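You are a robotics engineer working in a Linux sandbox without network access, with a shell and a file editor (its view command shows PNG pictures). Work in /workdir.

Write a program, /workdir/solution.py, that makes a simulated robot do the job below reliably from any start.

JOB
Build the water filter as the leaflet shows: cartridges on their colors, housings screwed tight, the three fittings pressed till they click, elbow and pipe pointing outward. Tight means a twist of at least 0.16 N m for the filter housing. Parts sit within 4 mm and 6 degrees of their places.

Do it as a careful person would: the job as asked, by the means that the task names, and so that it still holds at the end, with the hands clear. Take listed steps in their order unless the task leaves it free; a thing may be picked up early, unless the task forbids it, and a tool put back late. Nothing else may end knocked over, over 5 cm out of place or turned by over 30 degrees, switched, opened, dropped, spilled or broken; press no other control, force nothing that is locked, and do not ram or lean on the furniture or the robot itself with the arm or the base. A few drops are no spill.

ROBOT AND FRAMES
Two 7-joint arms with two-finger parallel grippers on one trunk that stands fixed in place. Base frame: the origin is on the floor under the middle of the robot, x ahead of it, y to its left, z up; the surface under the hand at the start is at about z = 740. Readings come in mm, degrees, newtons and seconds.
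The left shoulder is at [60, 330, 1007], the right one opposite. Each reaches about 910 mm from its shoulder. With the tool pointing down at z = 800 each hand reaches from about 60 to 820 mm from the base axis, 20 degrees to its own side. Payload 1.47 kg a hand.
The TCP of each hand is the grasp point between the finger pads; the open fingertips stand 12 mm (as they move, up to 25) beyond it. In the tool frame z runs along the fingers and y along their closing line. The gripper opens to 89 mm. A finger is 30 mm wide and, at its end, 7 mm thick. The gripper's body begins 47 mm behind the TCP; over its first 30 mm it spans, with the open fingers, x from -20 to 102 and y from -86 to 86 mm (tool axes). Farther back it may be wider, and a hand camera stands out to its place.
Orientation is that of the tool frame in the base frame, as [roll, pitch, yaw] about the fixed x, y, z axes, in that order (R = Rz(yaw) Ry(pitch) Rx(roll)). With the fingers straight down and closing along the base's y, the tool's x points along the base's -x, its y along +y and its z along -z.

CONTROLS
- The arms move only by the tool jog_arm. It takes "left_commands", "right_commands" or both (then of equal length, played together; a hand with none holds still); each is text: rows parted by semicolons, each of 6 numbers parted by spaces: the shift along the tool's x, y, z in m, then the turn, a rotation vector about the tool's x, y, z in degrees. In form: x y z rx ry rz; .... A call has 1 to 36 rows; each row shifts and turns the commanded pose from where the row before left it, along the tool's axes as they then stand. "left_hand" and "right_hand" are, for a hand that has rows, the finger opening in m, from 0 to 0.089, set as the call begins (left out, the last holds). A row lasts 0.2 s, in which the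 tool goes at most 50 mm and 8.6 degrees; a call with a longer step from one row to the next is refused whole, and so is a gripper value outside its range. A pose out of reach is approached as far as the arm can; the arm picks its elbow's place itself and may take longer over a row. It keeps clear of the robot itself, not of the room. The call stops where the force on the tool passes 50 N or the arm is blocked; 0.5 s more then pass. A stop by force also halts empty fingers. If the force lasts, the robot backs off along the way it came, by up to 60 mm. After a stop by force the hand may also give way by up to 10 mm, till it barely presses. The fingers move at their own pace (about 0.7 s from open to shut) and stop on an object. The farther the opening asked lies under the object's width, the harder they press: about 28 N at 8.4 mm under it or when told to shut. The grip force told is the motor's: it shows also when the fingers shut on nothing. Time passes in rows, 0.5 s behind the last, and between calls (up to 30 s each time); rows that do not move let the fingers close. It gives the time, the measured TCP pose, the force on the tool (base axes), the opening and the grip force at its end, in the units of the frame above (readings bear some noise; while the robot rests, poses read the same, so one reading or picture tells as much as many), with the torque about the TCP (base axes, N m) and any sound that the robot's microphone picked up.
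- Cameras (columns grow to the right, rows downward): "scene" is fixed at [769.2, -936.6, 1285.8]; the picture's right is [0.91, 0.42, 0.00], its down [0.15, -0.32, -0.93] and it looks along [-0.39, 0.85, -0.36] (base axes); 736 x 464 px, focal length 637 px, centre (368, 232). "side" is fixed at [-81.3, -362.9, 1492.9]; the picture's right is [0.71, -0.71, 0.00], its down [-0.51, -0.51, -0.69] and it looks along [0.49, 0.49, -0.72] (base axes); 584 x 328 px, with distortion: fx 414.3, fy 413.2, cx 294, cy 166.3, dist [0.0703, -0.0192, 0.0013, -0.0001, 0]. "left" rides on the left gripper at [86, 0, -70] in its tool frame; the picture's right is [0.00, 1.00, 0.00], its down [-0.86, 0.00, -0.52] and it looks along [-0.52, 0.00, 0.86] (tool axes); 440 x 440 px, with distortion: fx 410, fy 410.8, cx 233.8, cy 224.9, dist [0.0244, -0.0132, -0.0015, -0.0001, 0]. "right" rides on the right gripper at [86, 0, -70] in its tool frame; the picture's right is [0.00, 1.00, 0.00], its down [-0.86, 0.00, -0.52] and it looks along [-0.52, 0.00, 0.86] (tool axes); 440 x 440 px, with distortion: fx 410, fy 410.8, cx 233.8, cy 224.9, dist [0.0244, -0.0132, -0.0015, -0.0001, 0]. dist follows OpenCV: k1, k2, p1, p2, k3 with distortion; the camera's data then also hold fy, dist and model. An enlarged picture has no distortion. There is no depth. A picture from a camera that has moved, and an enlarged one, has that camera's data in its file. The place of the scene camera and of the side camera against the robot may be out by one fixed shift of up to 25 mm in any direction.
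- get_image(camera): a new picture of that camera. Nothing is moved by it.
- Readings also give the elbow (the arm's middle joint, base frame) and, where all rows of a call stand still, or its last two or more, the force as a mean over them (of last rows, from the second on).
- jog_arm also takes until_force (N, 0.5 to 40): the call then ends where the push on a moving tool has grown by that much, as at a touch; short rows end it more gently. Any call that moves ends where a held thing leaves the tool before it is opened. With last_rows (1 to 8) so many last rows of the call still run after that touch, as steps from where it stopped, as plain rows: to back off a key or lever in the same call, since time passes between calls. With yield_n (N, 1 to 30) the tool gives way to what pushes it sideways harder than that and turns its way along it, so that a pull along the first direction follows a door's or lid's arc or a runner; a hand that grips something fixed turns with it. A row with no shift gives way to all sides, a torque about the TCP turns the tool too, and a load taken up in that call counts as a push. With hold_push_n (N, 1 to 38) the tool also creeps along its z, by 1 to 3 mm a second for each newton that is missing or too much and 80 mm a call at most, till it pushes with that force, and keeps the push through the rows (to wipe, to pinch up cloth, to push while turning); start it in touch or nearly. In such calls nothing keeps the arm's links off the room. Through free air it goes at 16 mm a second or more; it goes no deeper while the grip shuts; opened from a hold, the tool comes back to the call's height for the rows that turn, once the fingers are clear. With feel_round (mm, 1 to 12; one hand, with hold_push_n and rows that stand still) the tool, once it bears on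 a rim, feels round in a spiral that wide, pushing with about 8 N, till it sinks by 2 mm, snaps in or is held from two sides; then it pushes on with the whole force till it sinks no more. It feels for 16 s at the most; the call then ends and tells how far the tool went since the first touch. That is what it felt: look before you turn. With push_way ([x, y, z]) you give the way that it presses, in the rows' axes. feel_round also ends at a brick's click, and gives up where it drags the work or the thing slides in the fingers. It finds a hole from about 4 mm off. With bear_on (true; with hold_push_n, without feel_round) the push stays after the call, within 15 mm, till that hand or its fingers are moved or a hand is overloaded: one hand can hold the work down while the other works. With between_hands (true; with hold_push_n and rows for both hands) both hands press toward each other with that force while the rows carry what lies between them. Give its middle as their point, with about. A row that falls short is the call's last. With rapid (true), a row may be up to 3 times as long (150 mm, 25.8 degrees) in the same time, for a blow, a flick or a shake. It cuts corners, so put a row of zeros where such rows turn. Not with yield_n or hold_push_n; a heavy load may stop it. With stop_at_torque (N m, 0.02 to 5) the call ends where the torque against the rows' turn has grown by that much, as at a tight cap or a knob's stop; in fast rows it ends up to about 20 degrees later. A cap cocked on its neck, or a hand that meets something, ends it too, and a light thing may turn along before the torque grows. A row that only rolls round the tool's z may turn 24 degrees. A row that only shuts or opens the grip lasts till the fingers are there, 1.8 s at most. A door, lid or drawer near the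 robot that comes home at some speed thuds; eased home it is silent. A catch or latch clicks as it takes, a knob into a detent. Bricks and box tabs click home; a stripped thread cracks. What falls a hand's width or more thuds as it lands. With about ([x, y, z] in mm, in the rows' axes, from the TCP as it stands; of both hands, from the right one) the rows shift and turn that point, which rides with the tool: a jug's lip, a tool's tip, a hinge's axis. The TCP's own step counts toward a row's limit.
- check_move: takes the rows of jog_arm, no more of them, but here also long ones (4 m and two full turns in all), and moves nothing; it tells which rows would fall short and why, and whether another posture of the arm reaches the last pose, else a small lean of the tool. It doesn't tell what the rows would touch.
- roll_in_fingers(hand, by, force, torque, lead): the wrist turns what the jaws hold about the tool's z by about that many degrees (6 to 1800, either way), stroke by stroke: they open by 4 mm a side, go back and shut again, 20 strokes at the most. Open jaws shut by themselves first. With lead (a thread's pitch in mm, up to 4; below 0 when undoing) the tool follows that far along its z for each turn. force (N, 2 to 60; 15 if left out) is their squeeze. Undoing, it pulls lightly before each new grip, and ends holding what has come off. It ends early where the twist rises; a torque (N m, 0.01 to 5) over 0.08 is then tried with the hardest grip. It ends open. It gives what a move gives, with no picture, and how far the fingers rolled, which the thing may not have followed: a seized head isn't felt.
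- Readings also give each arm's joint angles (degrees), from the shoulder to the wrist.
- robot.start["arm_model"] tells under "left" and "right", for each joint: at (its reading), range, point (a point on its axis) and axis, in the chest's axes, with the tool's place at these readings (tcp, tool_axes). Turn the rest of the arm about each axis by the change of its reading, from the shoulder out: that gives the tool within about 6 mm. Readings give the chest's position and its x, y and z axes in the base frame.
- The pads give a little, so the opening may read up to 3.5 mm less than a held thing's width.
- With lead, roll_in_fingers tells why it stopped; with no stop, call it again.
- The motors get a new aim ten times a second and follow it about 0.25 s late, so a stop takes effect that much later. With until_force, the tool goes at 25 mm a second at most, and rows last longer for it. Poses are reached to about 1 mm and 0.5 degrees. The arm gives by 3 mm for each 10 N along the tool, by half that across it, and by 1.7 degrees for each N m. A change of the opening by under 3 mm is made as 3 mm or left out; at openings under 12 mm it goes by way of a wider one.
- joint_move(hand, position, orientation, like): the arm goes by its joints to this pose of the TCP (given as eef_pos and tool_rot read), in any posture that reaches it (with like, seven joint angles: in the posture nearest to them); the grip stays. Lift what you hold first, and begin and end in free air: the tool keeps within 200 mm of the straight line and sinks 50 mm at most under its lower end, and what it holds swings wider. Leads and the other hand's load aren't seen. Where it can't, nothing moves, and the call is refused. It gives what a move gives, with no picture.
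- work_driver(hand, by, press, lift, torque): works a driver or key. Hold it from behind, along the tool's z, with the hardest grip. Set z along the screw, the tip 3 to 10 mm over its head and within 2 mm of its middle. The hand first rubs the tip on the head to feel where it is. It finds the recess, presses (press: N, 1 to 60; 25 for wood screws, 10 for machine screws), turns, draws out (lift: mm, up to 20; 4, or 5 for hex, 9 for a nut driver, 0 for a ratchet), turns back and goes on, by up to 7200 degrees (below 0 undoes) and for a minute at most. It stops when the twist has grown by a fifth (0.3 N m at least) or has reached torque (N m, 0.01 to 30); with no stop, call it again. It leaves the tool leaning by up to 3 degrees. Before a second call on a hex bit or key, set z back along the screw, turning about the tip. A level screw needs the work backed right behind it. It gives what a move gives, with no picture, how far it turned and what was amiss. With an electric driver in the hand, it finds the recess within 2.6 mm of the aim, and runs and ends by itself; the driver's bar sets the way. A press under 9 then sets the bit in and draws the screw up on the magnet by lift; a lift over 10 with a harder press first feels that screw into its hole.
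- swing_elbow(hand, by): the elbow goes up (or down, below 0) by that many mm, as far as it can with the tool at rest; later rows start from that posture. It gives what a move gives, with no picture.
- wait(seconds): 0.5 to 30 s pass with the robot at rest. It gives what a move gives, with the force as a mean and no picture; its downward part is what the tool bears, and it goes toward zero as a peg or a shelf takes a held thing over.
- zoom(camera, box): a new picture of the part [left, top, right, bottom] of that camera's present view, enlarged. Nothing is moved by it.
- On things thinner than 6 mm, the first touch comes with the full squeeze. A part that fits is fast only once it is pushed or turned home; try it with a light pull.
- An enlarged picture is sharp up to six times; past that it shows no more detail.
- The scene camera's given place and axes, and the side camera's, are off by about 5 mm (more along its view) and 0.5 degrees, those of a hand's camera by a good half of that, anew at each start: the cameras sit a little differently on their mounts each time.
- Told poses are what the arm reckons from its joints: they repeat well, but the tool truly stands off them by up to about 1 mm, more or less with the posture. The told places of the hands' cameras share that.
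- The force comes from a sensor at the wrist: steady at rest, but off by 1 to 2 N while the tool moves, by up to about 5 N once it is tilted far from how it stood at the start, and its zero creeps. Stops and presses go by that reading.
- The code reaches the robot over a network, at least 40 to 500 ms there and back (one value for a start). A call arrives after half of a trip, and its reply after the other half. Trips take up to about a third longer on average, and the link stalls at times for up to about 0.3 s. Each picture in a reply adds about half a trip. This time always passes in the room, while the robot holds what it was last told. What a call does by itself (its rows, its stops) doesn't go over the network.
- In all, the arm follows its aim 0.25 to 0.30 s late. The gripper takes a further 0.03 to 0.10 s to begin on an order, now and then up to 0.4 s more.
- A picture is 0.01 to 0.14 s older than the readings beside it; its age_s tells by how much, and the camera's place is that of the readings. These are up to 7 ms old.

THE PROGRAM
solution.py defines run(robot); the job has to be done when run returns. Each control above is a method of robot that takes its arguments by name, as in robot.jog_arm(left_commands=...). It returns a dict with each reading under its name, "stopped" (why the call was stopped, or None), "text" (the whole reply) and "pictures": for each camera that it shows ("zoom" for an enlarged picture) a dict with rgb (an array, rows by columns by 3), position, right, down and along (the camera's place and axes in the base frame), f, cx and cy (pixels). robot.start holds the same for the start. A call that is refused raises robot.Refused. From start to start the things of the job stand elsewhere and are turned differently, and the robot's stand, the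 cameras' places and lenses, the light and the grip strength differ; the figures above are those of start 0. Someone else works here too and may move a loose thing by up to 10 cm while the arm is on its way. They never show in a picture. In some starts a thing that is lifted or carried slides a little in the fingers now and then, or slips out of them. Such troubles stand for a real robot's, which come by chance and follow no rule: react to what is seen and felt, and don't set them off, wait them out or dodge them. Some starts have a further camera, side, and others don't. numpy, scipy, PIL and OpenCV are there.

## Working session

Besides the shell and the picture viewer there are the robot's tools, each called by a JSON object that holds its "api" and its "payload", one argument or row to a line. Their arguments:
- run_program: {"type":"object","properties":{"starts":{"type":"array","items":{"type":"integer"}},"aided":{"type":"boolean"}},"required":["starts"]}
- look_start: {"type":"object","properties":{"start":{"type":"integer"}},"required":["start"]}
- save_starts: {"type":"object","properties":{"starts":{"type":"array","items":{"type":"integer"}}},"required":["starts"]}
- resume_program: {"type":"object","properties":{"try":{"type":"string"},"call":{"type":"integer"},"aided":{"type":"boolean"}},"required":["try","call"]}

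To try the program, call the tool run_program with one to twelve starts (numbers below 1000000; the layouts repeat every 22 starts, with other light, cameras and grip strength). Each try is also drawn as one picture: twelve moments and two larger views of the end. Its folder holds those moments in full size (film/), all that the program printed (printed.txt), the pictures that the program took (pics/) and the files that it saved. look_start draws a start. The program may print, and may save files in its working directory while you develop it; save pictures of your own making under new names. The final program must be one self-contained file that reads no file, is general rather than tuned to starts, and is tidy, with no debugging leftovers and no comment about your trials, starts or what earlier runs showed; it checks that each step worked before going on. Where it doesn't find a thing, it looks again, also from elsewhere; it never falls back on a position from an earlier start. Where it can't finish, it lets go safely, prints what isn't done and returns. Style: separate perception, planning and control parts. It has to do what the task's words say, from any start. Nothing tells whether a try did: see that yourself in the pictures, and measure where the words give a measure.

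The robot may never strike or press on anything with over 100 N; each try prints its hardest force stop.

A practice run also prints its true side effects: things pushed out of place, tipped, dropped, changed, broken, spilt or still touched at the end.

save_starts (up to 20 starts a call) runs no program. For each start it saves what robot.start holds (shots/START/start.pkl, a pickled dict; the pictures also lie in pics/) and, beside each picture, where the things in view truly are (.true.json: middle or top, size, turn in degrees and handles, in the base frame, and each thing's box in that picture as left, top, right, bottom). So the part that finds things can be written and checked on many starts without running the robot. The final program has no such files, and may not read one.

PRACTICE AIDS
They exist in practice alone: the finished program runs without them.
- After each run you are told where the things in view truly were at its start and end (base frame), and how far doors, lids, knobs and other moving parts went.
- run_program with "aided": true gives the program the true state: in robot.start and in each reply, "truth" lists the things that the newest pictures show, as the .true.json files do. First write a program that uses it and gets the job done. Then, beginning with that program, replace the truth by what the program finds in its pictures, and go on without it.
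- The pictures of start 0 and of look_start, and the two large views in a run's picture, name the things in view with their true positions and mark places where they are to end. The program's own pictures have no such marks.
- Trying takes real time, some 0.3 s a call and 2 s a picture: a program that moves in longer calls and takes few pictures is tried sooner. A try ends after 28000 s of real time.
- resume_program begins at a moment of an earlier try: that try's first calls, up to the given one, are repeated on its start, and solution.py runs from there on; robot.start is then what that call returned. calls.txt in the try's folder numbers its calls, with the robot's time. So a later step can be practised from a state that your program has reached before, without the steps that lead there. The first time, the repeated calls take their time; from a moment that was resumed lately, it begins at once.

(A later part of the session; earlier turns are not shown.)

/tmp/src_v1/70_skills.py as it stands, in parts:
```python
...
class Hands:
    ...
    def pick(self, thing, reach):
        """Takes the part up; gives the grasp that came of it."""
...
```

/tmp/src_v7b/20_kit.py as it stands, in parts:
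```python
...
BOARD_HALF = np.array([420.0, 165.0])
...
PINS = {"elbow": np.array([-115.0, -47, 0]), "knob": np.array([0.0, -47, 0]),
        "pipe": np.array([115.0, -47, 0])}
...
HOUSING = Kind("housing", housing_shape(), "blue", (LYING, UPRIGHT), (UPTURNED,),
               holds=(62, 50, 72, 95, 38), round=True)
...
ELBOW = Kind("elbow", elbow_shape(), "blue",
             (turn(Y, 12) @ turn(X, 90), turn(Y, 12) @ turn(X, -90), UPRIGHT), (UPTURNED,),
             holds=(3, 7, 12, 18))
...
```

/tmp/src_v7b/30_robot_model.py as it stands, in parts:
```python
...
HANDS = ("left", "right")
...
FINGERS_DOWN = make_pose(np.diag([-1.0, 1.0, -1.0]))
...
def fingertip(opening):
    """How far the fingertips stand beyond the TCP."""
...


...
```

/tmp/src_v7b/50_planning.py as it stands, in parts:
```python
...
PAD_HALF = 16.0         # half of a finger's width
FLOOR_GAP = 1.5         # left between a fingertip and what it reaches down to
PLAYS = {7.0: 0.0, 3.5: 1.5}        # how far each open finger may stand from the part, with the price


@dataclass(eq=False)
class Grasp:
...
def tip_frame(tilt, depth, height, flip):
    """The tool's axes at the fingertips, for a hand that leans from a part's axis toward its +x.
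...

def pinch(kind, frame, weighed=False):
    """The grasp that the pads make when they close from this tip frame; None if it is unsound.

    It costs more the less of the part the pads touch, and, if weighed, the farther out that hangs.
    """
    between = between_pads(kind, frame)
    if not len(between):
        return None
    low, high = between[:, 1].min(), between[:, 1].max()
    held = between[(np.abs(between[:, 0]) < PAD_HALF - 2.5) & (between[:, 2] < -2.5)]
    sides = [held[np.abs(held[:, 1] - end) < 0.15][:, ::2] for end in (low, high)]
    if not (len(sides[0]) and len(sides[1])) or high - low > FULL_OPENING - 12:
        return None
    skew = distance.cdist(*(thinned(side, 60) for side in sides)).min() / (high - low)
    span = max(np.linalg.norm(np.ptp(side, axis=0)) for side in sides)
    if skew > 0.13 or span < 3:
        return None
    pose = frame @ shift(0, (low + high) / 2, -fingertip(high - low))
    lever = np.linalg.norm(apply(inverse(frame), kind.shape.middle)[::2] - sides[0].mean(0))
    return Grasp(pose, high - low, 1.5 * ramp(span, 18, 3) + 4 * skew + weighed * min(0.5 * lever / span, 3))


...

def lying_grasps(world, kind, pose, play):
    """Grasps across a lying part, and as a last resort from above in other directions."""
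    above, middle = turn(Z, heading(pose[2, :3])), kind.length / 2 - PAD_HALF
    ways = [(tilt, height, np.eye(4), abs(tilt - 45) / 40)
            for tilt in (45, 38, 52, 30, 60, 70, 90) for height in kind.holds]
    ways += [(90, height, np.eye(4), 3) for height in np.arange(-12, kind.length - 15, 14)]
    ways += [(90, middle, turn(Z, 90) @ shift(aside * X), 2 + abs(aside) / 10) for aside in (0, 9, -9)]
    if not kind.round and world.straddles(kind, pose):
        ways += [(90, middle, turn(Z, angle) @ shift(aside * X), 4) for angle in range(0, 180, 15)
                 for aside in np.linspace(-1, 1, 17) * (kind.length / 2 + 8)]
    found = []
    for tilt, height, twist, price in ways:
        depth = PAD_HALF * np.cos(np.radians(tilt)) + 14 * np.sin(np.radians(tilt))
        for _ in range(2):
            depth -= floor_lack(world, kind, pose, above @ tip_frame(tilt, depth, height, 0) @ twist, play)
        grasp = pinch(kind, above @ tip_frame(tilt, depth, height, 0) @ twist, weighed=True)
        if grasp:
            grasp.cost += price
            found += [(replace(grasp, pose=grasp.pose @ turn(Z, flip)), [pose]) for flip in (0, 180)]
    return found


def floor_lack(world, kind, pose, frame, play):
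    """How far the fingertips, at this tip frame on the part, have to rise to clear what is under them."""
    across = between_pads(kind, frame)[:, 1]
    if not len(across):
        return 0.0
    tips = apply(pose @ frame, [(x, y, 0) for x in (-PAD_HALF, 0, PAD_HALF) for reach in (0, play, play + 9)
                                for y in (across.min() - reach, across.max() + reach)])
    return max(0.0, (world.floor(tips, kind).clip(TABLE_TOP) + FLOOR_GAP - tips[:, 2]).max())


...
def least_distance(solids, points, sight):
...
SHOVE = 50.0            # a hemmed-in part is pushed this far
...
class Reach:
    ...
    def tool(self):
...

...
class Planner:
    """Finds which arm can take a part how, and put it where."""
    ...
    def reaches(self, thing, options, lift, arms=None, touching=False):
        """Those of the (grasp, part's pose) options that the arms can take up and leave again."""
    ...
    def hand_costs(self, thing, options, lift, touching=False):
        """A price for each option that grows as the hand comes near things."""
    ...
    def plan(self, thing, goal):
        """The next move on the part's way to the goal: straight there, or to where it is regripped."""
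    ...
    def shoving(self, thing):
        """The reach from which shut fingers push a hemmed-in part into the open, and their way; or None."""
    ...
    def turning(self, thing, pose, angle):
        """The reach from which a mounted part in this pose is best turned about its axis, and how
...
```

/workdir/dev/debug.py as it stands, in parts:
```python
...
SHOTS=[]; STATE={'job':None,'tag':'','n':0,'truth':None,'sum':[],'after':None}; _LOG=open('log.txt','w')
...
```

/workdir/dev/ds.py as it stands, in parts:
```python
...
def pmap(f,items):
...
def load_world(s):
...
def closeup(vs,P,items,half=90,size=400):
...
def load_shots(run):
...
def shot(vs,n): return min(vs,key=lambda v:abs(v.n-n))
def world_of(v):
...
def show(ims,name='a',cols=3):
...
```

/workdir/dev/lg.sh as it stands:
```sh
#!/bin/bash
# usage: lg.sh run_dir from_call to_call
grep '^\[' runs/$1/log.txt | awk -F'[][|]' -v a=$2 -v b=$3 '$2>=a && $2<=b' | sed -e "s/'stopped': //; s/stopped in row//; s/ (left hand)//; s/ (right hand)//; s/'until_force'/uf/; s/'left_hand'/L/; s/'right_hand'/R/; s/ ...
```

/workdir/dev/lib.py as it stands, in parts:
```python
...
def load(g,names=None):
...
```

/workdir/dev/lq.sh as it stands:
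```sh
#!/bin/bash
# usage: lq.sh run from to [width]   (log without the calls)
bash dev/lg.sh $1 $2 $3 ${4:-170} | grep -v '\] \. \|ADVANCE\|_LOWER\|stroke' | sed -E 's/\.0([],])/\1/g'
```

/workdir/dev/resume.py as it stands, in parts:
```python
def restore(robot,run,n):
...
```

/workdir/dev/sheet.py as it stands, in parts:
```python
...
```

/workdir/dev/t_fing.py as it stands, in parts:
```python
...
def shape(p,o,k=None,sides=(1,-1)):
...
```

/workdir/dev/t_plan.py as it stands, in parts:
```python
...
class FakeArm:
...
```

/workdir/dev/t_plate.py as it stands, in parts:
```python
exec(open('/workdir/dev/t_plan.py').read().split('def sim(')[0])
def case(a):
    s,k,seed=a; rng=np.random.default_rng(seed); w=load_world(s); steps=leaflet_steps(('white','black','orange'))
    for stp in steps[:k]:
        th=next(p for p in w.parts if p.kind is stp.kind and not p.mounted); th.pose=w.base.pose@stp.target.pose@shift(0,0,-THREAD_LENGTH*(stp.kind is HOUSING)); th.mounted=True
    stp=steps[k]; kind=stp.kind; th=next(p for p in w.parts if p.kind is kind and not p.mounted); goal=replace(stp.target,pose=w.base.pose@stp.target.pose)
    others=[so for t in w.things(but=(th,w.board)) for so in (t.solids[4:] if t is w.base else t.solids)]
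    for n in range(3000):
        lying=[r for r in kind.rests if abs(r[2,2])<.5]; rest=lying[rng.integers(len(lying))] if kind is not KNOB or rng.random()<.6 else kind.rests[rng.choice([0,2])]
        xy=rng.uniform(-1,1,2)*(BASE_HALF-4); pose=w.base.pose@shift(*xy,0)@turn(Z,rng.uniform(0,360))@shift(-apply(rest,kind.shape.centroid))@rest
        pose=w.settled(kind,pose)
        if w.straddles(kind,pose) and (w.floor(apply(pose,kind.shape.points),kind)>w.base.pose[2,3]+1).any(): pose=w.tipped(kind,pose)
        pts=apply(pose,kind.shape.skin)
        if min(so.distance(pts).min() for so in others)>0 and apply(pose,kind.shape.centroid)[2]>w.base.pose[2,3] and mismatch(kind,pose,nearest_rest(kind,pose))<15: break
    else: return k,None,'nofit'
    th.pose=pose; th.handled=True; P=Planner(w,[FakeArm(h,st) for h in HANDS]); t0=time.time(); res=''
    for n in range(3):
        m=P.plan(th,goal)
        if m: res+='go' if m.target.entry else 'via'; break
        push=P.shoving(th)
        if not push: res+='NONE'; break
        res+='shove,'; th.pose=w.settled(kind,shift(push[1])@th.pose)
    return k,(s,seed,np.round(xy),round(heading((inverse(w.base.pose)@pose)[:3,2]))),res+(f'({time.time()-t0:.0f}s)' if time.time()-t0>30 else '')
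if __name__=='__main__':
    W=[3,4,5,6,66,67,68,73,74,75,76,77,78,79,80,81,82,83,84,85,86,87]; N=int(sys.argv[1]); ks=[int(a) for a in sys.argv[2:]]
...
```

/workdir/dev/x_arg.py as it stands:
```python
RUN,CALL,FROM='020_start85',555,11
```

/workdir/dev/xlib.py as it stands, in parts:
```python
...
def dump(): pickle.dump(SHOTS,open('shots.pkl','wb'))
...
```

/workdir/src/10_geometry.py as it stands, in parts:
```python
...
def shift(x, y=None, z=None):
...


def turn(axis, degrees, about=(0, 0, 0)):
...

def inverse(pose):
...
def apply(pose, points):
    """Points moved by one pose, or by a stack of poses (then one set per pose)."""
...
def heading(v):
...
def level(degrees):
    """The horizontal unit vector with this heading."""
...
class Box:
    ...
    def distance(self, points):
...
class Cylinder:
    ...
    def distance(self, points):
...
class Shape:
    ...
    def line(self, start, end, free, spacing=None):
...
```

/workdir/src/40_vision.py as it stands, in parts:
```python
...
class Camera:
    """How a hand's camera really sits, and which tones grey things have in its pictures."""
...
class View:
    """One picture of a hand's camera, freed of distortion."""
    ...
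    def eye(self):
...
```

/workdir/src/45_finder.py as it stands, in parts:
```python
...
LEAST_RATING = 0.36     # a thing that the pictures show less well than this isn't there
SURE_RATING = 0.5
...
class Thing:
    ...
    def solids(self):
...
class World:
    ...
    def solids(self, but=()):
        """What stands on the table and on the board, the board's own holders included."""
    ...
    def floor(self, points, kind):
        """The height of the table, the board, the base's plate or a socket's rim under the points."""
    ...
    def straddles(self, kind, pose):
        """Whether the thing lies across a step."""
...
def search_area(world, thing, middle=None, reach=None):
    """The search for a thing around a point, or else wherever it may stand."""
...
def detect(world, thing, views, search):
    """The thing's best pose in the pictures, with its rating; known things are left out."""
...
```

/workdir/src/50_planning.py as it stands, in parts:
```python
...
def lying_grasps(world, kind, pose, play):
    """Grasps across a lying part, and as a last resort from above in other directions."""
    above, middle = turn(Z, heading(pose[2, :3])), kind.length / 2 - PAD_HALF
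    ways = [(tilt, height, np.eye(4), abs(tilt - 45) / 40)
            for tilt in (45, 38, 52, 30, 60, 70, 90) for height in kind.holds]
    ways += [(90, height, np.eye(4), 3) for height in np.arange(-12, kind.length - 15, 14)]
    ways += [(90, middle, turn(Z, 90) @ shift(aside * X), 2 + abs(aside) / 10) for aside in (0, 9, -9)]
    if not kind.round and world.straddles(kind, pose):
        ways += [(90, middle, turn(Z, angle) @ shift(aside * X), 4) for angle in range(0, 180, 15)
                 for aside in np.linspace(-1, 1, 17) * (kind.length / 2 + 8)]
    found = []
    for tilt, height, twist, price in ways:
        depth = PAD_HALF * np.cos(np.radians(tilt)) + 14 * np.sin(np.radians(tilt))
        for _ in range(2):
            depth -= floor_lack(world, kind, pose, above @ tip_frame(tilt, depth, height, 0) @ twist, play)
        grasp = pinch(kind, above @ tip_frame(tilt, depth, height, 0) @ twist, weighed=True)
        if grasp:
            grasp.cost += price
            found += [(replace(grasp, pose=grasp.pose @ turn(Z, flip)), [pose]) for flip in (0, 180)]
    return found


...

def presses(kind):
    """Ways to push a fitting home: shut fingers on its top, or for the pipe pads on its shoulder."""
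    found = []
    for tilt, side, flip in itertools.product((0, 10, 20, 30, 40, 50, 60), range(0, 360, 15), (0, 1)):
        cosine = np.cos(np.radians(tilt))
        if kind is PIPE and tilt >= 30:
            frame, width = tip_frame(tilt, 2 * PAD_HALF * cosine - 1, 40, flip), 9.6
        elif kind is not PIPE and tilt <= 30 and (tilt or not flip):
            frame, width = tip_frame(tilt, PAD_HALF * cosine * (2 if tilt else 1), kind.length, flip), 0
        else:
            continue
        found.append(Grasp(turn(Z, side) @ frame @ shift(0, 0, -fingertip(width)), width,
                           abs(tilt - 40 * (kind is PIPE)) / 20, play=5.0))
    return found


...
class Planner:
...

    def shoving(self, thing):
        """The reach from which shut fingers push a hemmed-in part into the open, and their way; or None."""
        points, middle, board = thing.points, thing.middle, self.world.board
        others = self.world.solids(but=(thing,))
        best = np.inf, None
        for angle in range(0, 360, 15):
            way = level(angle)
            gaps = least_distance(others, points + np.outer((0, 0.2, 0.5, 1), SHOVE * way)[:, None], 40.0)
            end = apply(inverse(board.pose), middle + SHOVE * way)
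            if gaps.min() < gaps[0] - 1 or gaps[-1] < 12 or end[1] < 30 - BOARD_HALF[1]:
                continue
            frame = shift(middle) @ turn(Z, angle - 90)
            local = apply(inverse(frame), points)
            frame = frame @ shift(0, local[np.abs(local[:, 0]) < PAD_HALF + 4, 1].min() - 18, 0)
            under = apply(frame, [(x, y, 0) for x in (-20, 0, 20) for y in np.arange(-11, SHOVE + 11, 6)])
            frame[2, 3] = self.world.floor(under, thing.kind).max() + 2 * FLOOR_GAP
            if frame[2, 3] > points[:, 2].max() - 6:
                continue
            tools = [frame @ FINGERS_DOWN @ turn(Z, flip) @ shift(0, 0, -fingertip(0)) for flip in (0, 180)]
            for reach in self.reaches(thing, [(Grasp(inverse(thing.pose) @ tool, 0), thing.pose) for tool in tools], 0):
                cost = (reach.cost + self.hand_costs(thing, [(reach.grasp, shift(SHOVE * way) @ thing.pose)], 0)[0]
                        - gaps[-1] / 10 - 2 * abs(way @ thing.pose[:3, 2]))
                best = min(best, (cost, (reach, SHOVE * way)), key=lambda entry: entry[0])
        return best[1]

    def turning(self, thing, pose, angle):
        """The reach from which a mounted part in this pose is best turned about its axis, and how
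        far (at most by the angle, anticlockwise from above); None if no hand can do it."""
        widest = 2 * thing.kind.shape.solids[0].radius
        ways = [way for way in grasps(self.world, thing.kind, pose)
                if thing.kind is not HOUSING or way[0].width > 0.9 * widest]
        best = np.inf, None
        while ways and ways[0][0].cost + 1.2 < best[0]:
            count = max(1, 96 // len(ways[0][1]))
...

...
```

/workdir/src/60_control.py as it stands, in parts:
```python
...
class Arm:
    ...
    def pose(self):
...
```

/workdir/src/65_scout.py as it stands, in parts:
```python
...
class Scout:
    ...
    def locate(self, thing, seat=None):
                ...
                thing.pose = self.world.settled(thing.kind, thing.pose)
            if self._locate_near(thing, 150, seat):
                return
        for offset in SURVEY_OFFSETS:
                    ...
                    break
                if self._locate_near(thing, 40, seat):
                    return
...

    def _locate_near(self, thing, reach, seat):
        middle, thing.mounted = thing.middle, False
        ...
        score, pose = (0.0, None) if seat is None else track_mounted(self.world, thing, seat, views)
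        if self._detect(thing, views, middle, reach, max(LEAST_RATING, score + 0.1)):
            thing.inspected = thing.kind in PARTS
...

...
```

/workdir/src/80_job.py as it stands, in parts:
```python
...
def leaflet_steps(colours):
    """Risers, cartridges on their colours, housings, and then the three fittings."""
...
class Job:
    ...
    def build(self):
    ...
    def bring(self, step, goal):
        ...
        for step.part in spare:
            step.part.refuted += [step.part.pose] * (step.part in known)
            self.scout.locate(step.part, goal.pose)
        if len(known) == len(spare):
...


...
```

```bash
cd /workdir && cat > /tmp/e.py <<'EOF'
import sys; sys.path.insert(0,'/workdir/dev'); from ed import *
sub('50','''    if not kind.round and world.straddles(kind, pose):
        ways += [(90, middle, turn(Z, angle) @ shift(aside * X), 4) for angle in range(0, 180, 15)
                 for aside in np.linspace(-1, 1, 17) * (kind.length / 2 + 8)]
''','''    asides = np.linspace(-1, 1, 17) * (kind.length / 2 + 8)
    if not kind.round and world.straddles(kind, pose):
        ways += [(90, middle, turn(Z, angle) @ shift(aside * X), 4) for angle in range(0, 180, 15) for aside in asides]
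    if world.base.solids[0].distance(apply(pose, kind.shape.points)).min() < 25:
        ways += [(90, middle, turn(Z, angle) @ shift(aside * X) @ turn(Y, lean), 4 + abs(lean) / 60)
                 for angle in (0, 90) for aside in asides[::2] for lean in (20, -20, 38, -38, 55, -55)]
''')
sub('50','''    """Grasps across a lying part, and as a last resort from above in other directions."""''',
 '''    """Grasps across a lying part; as a last resort from above in other directions, or leaning off the base."""''')
EOF
python3 /tmp/e.py; timeout 570 python3 dev/t_plate.py 10 9 10 11
```

```text
9 (82, 901, array([-40.,  47.]), 121) NONE
9 (87, 908, array([34., 56.]), 133) NONE
10 (5, 1002, array([-41., -18.]), -94) NONE
10 (4, 1005, array([117., -28.]), 140) NONE
11 (82, 1107, array([-72., -43.]), -139) NONE
9 {'via': 3, 'NONE': 2, 'go': 4, 'via(37s)': 1}
10 {'via': 4, 'via(32s)': 1, 'NONE': 2, 'go': 3}
11 {'go': 6, 'via': 3, 'NONE': 1}
```

```bash
cd /workdir && cat > dev/x_last.py <<'EOF'
def run(robot):
    job=restore(robot,RUN,CALL); job.steps=leaflet_steps(('white','black','orange'))
    job.planner.active=next((a for a in job.rig.arms if np.abs(a.joints-a.parking).max()>.15),None)
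    for p in job.world.parts: p.fast=p.mounted and (p.kind is HOUSING or p.kind.name in PINS)
    for k in LOST: job.world.parts[k].handled=job.world.parts[k].doubted=True; job.world.parts[k].fast=False
    job.prepare=lambda:True
    try: job.build()
    except Exception: print(_tb.format_exc()[-1200:])
    finally:
        _pickle.dump(SHOTS,open('shots.pkl','wb')); print(' '.join(STATE['sum']))
EOF
echo "RUN,CALL,LOST='025_start112',472,[7]" > dev/x_arg.py; python3 dev/lib.py dev/debug.py dev/resume.py dev/x_arg.py dev/x_last.py
```

```text
2797 lines
```

{"api": "resume_program", "payload": {
  "try": "025_start112",
  "call": 468,
  "aided": true
}}

```text
start 112: the program ran to its end; ended at 1610 s after 277 calls; force stops 0; side effects: none; picture: runs/026_start112/film.png
truly, at the start (base frame, mm): water filter base middle [455.0, 5.0, 774.0], turned -90.0 degrees; riser tube middle [595.0, -200.0, 786.0], turned -90.0 degrees; white sediment cartridge middle [597.0, -70.0, 792.0], turned 10.0 degrees; riser tube middle [525.0, -200.0, 786.0], turned -90.0 degrees; black carbon cartridge middle [329.0, 113.0, 792.0], turned -34.0 degrees; riser tube middle [455.0, -200.0, 786.0], turned -90.0 degrees; orange mineral cartridge middle [331.0, -11.0, 792.0], turned -19.0 degrees; filter housing middle [607.0, 316.0, 780.0], turned 7.0 degrees; filter housing middle [621.0, 63.0, 780.0], turned 173.0 degrees; filter housing middle [494.0, -398.0, 780.0], turned 134.0 degrees; inlet elbow middle [303.0, 231.0, 750.0], turned -123.0 degrees; red flow knob middle [303.0, -79.0, 752.0], turned -133.0 degrees; outlet pipe middle [639.0, -255.0, 757.0], turned -77.0 degrees; green kit board middle [485.0, 5.0, 757.0], turned -90.0 degrees
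truly, at the end (base frame, mm): water filter base middle [454.0, 5.0, 774.0], turned -90.0 degrees; riser tube middle [481.0, -83.0, 802.0], turned -81.0 degrees; white sediment cartridge middle [481.0, 92.0, 824.0], turned 46.0 degrees; riser tube middle [481.0, 5.0, 802.0], turned -76.0 degrees; black carbon cartridge middle [481.0, 6.0, 824.0], turned -64.0 degrees; riser tube middle [481.0, 93.0, 802.0], turned -98.0 degrees; orange mineral cartridge middle [481.0, -82.0, 824.0], turned -22.0 degrees; filter housing middle [480.0, 5.0, 839.0], turned 112.0 degrees; filter housing middle [480.0, 93.0, 839.0], turned -22.0 degrees; filter housing middle [480.0, -83.0, 839.0], turned -165.0 degrees; inlet elbow middle [407.0, 132.0, 801.0], turned -90.0 degrees; red flow knob middle [407.0, 5.0, 796.0], turned -112.0 degrees; outlet pipe middle [407.0, -135.0, 850.0], turned -90.0 degrees
Setback: the elbow lies otherwise than planned for.
Setback: no hand gets at the elbow.
Setback: no hand gets at the elbow.
Setback: the elbow lies otherwise than planned for.
Setback: the fingers didn't close on the elbow as planned.
Setback: no hand gets at the elbow.
Setback: the elbow lies otherwise than planned for.
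Setback: the elbow lies otherwise than planned for.
Setback: the elbow isn't where it was.
Setback: the elbow lies otherwise than planned for.
Setback: the fingers didn't close on the elbow as planned.
The water filter is built.
LOC-elb elb>LR90 <<13:the elbow lies otherwise than planned for>> LOC-elb <<20:no hand gets at the elbow>> LOC-elb <<26:no hand gets at the elbow>> elbR45 <<31:the elbow lies otherwise than planned for>> elb~L60 <<44:the fingers didn't close on the elbow as planned>> LOC-elb LOC-elb <<57:no hand gets at the elbow>> elb>LR90 <<63:the elbow lies otherwise than planned for>> elb~L60 <<70:the elbow lies otherwise than planned for>> elb~R60 <<77:the elbow isn't where it was>> LOC-elb elb>LR90 <<90:the elbow lies otherwise than planned for>> elb~L60 <<102:the fingers didn't close on the elbow as planned>> LOC-elb elb>LL90 elbL45 miss11 PRE snap pip~R45 miss13 ALI PRE snap
```

```bash
cd /workdir && bash dev/lq.sh 026_start112 0 125 190 | grep -v "mounted\|LOCATE\|CARRY" | head -48; cat > /tmp/v.py <<'EOF'
exec(open('/workdir/dev/ds.py').read())
vs=load_shots('025_start112'); S=[shot(vs,n) for n in (472,475)]; w=world_of(S[-1]); th=w.parts[7]; th.handled=True
r,p=detect(w,th,S,search_area(w,th,th.middle,150)); P=np.array([426,72,794.]); print(r,p.round(2))
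ims=[closeup([v],P,[(ELBOW.shape,p)],half=55,size=330) for v in S]
S2=[]
for d in pickle.load(open('/workdir/runs/026_start112/shots.pkl','rb')):
    cam=Camera(); cam.correction=d['correction']; cam.grey=d['grey']
    v=View(dict(rgb=cv2.imdecode(d['rgb'],1),f=d['focal'],cx=d['centre'][0]+.5,cy=d['centre'][1]+.5),cam,d['tool'],d['opening']); v.n=d['n']; v.pe=d['world'][11][1]
    if d['tag']=='approach' and d['n']<115: S2.append(v)
print([v.n for v in S2])
ims+=[closeup([v],P,[(ELBOW.shape,v.pe)],half=110,size=330) for v in S2[:10]]
show(ims,cols=4)
EOF
python3 /tmp/v.py
```

```text
[0|976] edge 286
[7|985] detect elbow 0.58 (array([426. , 70.1, 795.6]), [-0.02, 1, -0]) 15s
[7|985] APPROACH right tilt90 w12 h24 play7.0 c3.5 at[411.5 94.7 813. ] z[0.58, -0.58, -0.57] q[70 44 -1 89 -48 81 137]
[13|1016] track elbow 0.68 [425.6 72.6 793.7] d[-0.4 2.5 -1.9] r[-7.5 -8. 0.6] true[426, 72, 794] tilt90 yaw-44.0
[13|1016] SETBACK the elbow lies otherwise than planned for
[20|1031] detect elbow 0.50 (array([427. , 70.8, 799.5]), [0.53, 0.85, -0.03]) 20s
[20|1031] SETBACK no hand gets at the elbow
[26|1067] detect elbow 0.39 (array([429.7, 76.2, 801. ]), [0, 0, 1]) 20s
[26|1067] SETBACK no hand gets at the elbow
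[26|1067] APPROACH right tilt45 w47 h35 play7.0 c1.5 at[424.2 73.3 818.6] z[0.6, 0.37, -0.71] q[51 18 -4 126 -129 13 142]
[31|1096] track elbow 0.47 [428.4 74.3 791.5] d[-1.2 -1.8 -9.5] r[-12.1 5.4 -2.8] true[426, 72, 794] tilt90 yaw-44.0
[31|1096] SETBACK the elbow lies otherwise than planned for
[31|1096] APPROACH left tilt60 w47 h43 play7.0 c2.3 at[423.7 76.4 818.6] z[0.7, 0.29, -0.65] q[43 11 10 141 -80 50 -28]
[38|1111] track elbow 0.40 [429.9 74.5 791.4] d[1.4 0.2 -0. ] r[8.8 6.5 3.4] true[426, 72, 794] tilt90 yaw-44.0
[44|1124] SETBACK the fingers didn't close on the elbow as planned
[51|1133] detect elbow 0.46 (array([428.7, 82.3, 794.8]), [-0.34, -0.94, 0.07]) 12s
[57|1157] detect elbow 0.43 (array([424.7, 78.3, 800. ]), [-0.41, -0.82, -0.39]) 8s
[57|1157] SETBACK no hand gets at the elbow
[57|1157] APPROACH right tilt90 w34 h17 play7.0 c2.1 at[409.5 79.7 825. ] z[0.64, -0.26, -0.73] q[64 25 0 115 -58 54 -18]
[63|1184] track elbow 0.34 [421.8 77.4 793.4] d[-2.9 -0.9 -6.6] r[-2.9 26.8 -2. ] true[419, 76, 794] tilt90 yaw-43.0
[63|1184] SETBACK the elbow lies otherwise than planned for
[63|1184] APPROACH left tilt60 w47 h28 play7.0 c2.2 at[412.4 70.9 813.4] z[0.4, 0.3, -0.87] q[44 9 3 136 -49 42 -57]
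[70|1197] track elbow 0.54 [417.3 75.3 796.3] d[-4.5 -2.1 2.9] r[12. 10.5 9.7] true[419, 76, 794] tilt90 yaw-43.0
[70|1197] SETBACK the elbow lies otherwise than planned for
[70|1197] APPROACH right tilt60 w47 h32 play7.0 c2.3 at[406.5 64.3 813.4] z[0.35, 0.36, -0.87] q[56 16 -8 141 -6 -7 9]
[77|1213] track elbow 0.24 [417.6 75.7 793.4] d[0.3 0.4 -2.9] r[-10.9 -11.6 1.3] true[419, 76, 794] tilt90 yaw-43.0
[77|1213] SETBACK the elbow isn't where it was
[85|1224] detect elbow 0.44 (array([425.4, 78.7, 801. ]), [-0.19, -0.77, -0.61]) 19s
[85|1224] APPROACH right tilt90 w34 h17 play7.0 c1.3 at[410.7 64.3 827.4] z[0.66, 0.07, -0.74] q[52 15 3 130 -84 31 8]
[90|1262] track elbow 0.34 [424. 79.7 793.4] d[-1.3 1. -7.6] r[-20.3 31.7 -2.1] true[419, 76, 794] tilt90 yaw-43.0
[90|1262] SETBACK the elbow lies otherwise than planned for
[90|1262] APPROACH left tilt60 w47 h28 play7.0 c6.2 at[414.4 73.6 813.4] z[0.41, 0.28, -0.87] q[43 9 3 137 -51 40 -58]
[96|1278] track elbow 0.45 [425. 82.3 793.4] d[1. 2.6 -0. ] r[0. 0. 8.7] true[419, 76, 794] tilt90 yaw-43.0
[102|1291] SETBACK the fingers didn't close on the elbow as planned
[110|1300] detect elbow 0.58 (array([416.1, 81.4, 793.7]), [-0.21, 0.98, -0]) 8s
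[110|1300] APPROACH left tilt90 w34 h17 play7.0 c1.9 at[405.8 93.4 813.9] z[0.22, -0.26, -0.94] q[42 0 -4 154 32 8 -43]
[115|1324] track elbow 0.69 [416.4 84. 793.7] d[0.2 2.6 0. ] r[0. -0. -0.4] true[416, 84, 794] tilt90 yaw-50.0
[120|1333] PLACE left tilt90 w34 h17 play7.0 c1.8 at[525.1 267.4 781.9] z[0.24, -0.24, -0.94] q[5 14 3 139 46 16 -80]
0.5230290004794702 [[ -0.7  -0.1   0.7 423.3]
 [  0.7   0.1   0.7  49. ]
 [ -0.2   1.   -0.  796. ]
 [  0.    0.    0.    1. ]]
[13, 31, 38, 63, 70, 77, 90, 96]
```

View /workdir/view/a.png

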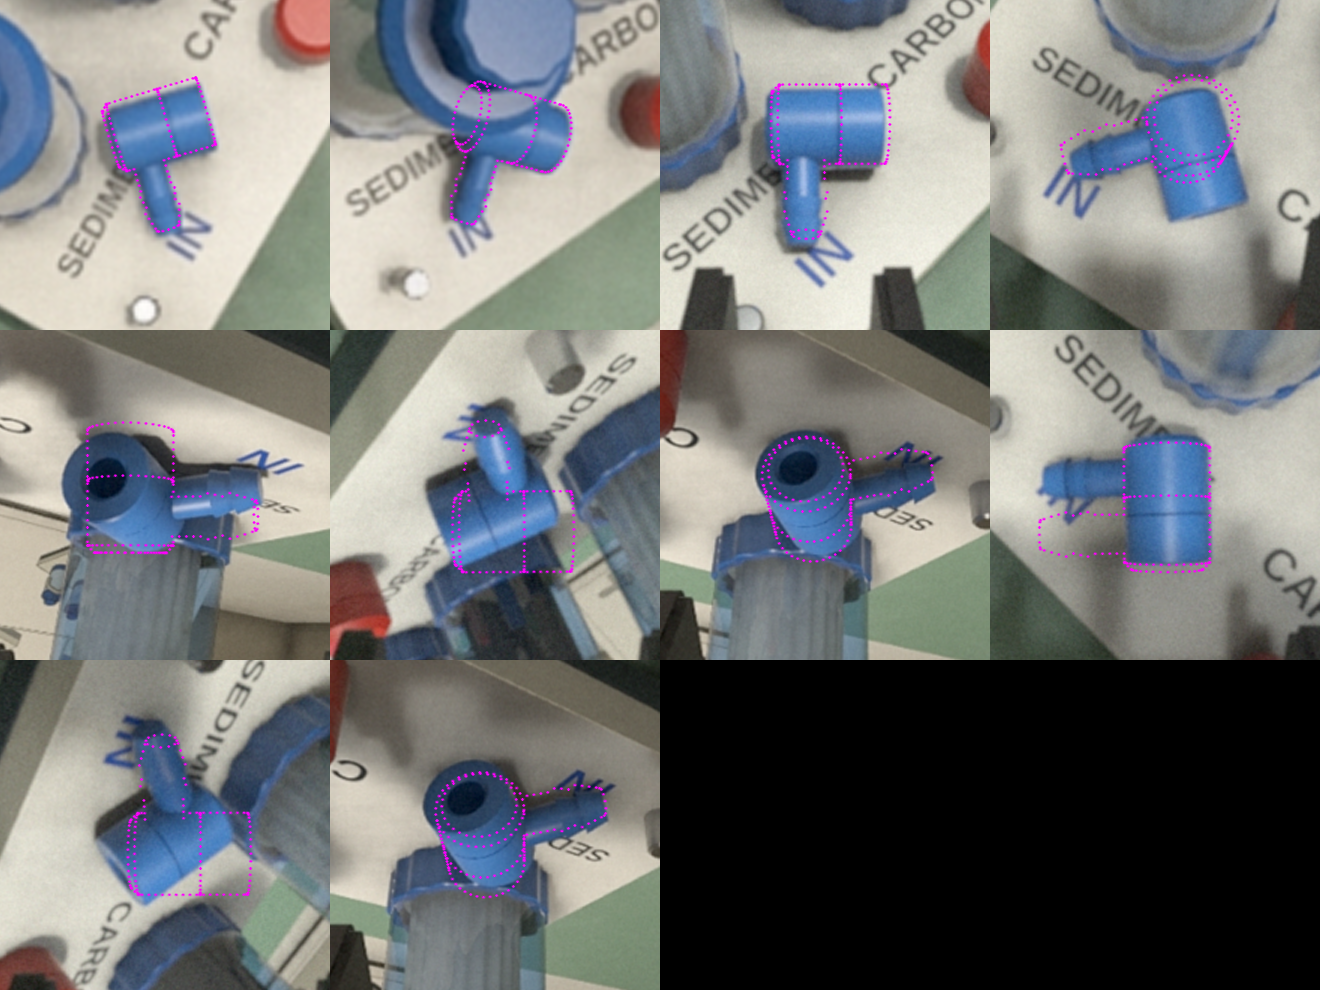

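```bash
cd /workdir && cat > /tmp/e.py <<'EOF'
import sys; sys.path.insert(0,'/workdir/dev'); from ed import *
sub('80','''            step.part.refuted += [step.part.pose] * (step.part in known)
''','')
sub('65','''            if self._locate_near(thing, 150, seat):
''','''            if self._locate_near(thing, 150, seat, SURE_RATING if thing.inspected else LEAST_RATING):
''')
sub('65','''                if self._locate_near(thing, 40, seat):''','''                if self._locate_near(thing, 40, seat, LEAST_RATING):''')
sub('65','''    def _locate_near(self, thing, reach, seat):''','''    def _locate_near(self, thing, reach, seat, least):''')
sub('65','''max(LEAST_RATING, score + 0.1)''','''max(least, score + 0.1)''')
cut('50','    def shoving(self, thing):','    def turning(','''    def shoving(self, thing):
        """The reach from which shut fingers push a hemmed-in part into the open, and their way; or None."""
        points, board, others = thing.points, self.world.board, self.world.solids(but=(thing,))
        points[:, 2] = np.maximum(points[:, 2], points[:, 2].min() + 13)
        best = np.inf, None
        for angle in range(0, 360, 15):
            way = SHOVE * level(angle)
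            gaps = least_distance(others, points + np.outer((0, 0.2, 0.4, 0.7, 1), way)[:, None], 40.0)
            end = apply(inverse(board.pose), thing.middle + way)
            if gaps.min() < min(gaps[0] - 1, 3) or gaps[-1] < 12 or end[1] < 30 - BOARD_HALF[1]:
                continue
            pushes = shoves(self.world, thing, angle)
            at_end = dict(zip(pushes, self.hand_costs(thing, [(push, shift(way) @ thing.pose) for push in pushes], 0)))
            for reach in self.reaches(thing, [(push, thing.pose) for push in pushes], 0):
                cost = (reach.cost + reach.grasp.cost + at_end[reach.grasp] - gaps[-1] / 10
                        - 2 * abs(level(angle) @ thing.pose[:3, 2]))
                best = min(best, (cost, (reach, way)), key=lambda entry: entry[0])
        return best[1]

''')
sub('50','''def presses(kind):''','''def shoves(world, thing, angle):
    """Ways to set shut fingers behind a part that is to be pushed toward this heading."""
    frame = shift(thing.middle) @ turn(Z, angle - 90)
    local = apply(inverse(frame), thing.points)
    frame = frame @ shift(0, local[np.abs(local[:, 0]) < PAD_HALF + 4, 1].min() - 18, 0)
    under = apply(frame, [(x, y, 0) for x in (-20, 0, 20) for y in np.arange(-11, SHOVE + 11, 6)])
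    frame[2, 3] = world.floor(under, thing.kind).max() + 2 * FLOOR_GAP
    found = []
    for lean, pitch, aside, flip in itertools.product((0, 25, -25, 45, -45), (0, 25), (0, 10, -10), (0, 180)):
        rise = PAD_HALF * np.sin(np.radians(abs(lean))) + 8 * np.sin(np.radians(pitch))
        tips = frame @ shift(aside, 0, rise) @ turn(Y, lean) @ turn(X, pitch) @ FINGERS_DOWN @ turn(Z, flip)
        cost = np.inf if tips[2, 3] > thing.points[:, 2].max() - 6 else (abs(lean) + pitch) / 25 + abs(aside) / 10
        found.append(Grasp(inverse(thing.pose) @ tips @ shift(0, 0, -fingertip(0)), 0, cost))
    return found


def presses(kind):''')
sub('dev/t_plate.py',"    th.pose=pose; th.handled=True;","    if seed<0: pose=REAL\n    th.pose=pose; th.handled=True;")
sub('dev/t_plate.py',"rng=np.random.default_rng(seed); w=load_world(s);","rng=np.random.default_rng(abs(seed)); w=load_world(s);")
EOF
python3 /tmp/e.py; cat > /tmp/v.py <<'EOF'
exec(open('/workdir/dev/t_plate.py').read().split("if __name__")[0])
vs=load_shots('025_start112'); S=[shot(vs,n) for n in (480,483,499,502)]; w=world_of(S[-1]); th=w.parts[7]; th.handled=True
r,p=detect(w,th,S,search_area(w,th,np.array([426,72,794.]),50)); th.pose=p; print(r,th.middle)
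P=Planner(w,[FakeArm(h,st) for h in HANDS]); stp=leaflet_steps(('white','black','orange'))[10]; goal=replace(stp.target,pose=w.base.pose@stp.target.pose)
t0=time.time(); m=P.plan(th,goal); print('plan',m and (m.cost,m.pick.grasp.width,m.pick.tool[:3,2].round(2).tolist()),time.time()-t0)
t0=time.time(); s=P.shoving(th); print('shove',s and (s[0].cost,s[0].grasp.cost,s[0].tool[:3,2].round(2).tolist(),s[1]),time.time()-t0)
for r in pmap(case,[(82,9,901),(87,9,908),(5,10,1002),(4,10,1005),(82,11,1107)]): print(r)
EOF
timeout 570 python3 /tmp/v.py
```

```text
0.567637202389522 [425.9  71.7 793.7]
plan None 6.242319107055664
shove None 0.3992607593536377
(9, (82, 901, array([-40.,  47.]), 121), 'NONE')
(9, (87, 908, array([34., 56.]), 133), 'NONE')
(10, (5, 1002, array([-41., -18.]), -94), 'NONE')
(10, (4, 1005, array([117., -28.]), 140), 'shove,shove,NONE(32s)')
(11, (82, 1107, array([-72., -43.]), -139), 'NONE')
```

```bash
cd /workdir && cat > /tmp/e.py <<'EOF'
import sys; sys.path.insert(0,'/workdir/dev'); from ed import *
old=open('/tmp/src_v7b/50_planning.py').read(); a=old.index('    def shoving(self, thing):'); b=old.index('    def turning(')
cut('50','    def shoving(self, thing):','    def turning(',old[a:b])
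cut('50','def shoves(world, thing, angle):','def presses(kind):','')
sub('50','''def pinch(kind, frame, weighed=False):
    """The grasp that the pads make when they close from this tip frame; None if it is unsound.

    It costs more the less of the part the pads touch, and, if weighed, the farther out that hangs.
    """''','''def pinch(kind, frame, weighed=False, most_skew=0.13):
    """The grasp that the pads make when they close from this tip frame; None if it is unsound.

    It costs more the less of the part the pads touch, the less squarely they face each other
    there, and, if weighed, the farther out the part hangs.
    """''')
sub('50','''    if skew > 0.13 or span < 3:
''','''    if skew > most_skew or span < 3 and most_skew < 1:
''')
cut('50','def lying_grasps(','def floor_lack(','''def lying_grasps(world, kind, pose, play):
    """Grasps across a lying part, and as a last resort from above in other directions.

    On the base, the hand may lean away from what stands there, and squeeze the part into line.
    """
    above, middle = turn(Z, heading(pose[2, :3])), kind.length / 2 - PAD_HALF
    asides, leans = np.linspace(-1, 1, 17) * (kind.length / 2 + 8), (20, -20, 38, -38, 55, -55)
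    ways = [(tilt, height, np.eye(4), abs(tilt - 45) / 40)
            for tilt in (45, 38, 52, 30, 60, 70, 90) for height in kind.holds]
    ways += [(90, height, np.eye(4), 3) for height in np.arange(-12, kind.length - 15, 14)]
    ways += [(90, middle, turn(Z, 90) @ shift(aside * X), 2 + abs(aside) / 10) for aside in (0, 9, -9)]
    if not kind.round and world.straddles(kind, pose):
        ways += [(90, middle, turn(Z, angle) @ shift(aside * X), 4) for angle in range(0, 180, 15) for aside in asides]
    if world.floor(apply(pose, kind.shape.centroid), kind) >= world.base.pose[2, 3]:
        ways += [(90, middle, turn(Z, angle) @ shift(aside * X) @ turn(Y, lean), SQUEEZE if angle % 90 else 4)
                 for angle in range(0, 180, 15) for aside in asides[::4 if angle % 90 else 2] for lean in leans]
    found = []
    for tilt, height, twist, price in ways:
        depth = PAD_HALF * np.cos(np.radians(tilt)) + 14 * np.sin(np.radians(tilt))
        for _ in range(2):
            depth -= floor_lack(world, kind, pose, above @ tip_frame(tilt, depth, height, 0) @ twist, play)
        grasp = pinch(kind, above @ tip_frame(tilt, depth, height, 0) @ twist, True, 1 if price == SQUEEZE else 0.13)
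        if grasp:
            grasp.cost += price
            found += [(replace(grasp, pose=grasp.pose @ turn(Z, flip)), [pose]) for flip in (0, 180)]
    return found


''')
sub('50','''with the price

''','''with the price
SQUEEZE = 8.0           # the price of closing on a part askew, so that it turns in the fingers

''')
EOF
python3 /tmp/e.py; timeout 570 python3 /tmp/v.py
```

```text
0.567637202389522 [425.9  71.7 793.7]
plan None 12.627403974533081
shove None 0.019521236419677734
(9, (82, 901, array([-40.,  47.]), 121), 'NONE')
(9, (87, 908, array([34., 56.]), 133), 'NONE')
(10, (5, 1002, array([-41., -18.]), -94), 'NONE')
(10, (4, 1005, array([117., -28.]), 140), 'NONE')
(11, (82, 1107, array([-72., -43.]), -139), 'go')/workdir/src/50_planning.py:60: RuntimeWarning: divide by zero encountered in scalar divide
  return Grasp(pose, high - low, 1.5 * ramp(span, 18, 3) + 4 * skew + weighed * min(0.5 * lever / span, 3))
```

```bash
cd /workdir && wc -l src/*.py && grep -n "SQUEEZE\|most_skew" src/*.py && ls /tmp/src_v7b && ls runs 2>/dev/null | tail -20; ls
```

```text
    18 src/00_head.py
   292 src/10_geometry.py
   169 src/20_kit.py
   169 src/30_robot_model.py
   213 src/40_vision.py
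   430 src/45_finder.py
   607 src/50_planning.py
   215 src/60_control.py
   149 src/65_scout.py
   254 src/70_skills.py
   154 src/80_job.py
  2670 total
src/50_planning.py:9:SQUEEZE = 8.0           # the price of closing on a part askew, so that it turns in the fingers
src/50_planning.py:40:def pinch(kind, frame, weighed=False, most_skew=0.13):
src/50_planning.py:56:    if skew > most_skew or span < 3 and most_skew < 1:
src/50_planning.py:108:        ways += [(90, middle, turn(Z, angle) @ shift(aside * X) @ turn(Y, lean), SQUEEZE if angle % 90 else 4)
src/50_planning.py:115:        grasp = pinch(kind, above @ tip_frame(tilt, depth, height, 0) @ twist, True, 1 if price == SQUEEZE else 0.13)
00_head.py
10_geometry.py
20_kit.py
30_robot_model.py
40_vision.py
45_finder.py
50_planning.py
60_control.py
65_scout.py
70_skills.py
80_job.py
020_start84
020_start85
020_start86
020_start87
021_start86
022_start85
023_start103
023_start90
023_start92
023_start95
023_start96
023_start98
024_start103
025_start103
025_start110
025_start111
025_start112
025_start95
025_start98
026_start112
dev
pics
runs
shots
solution.py
src
start0
view
```

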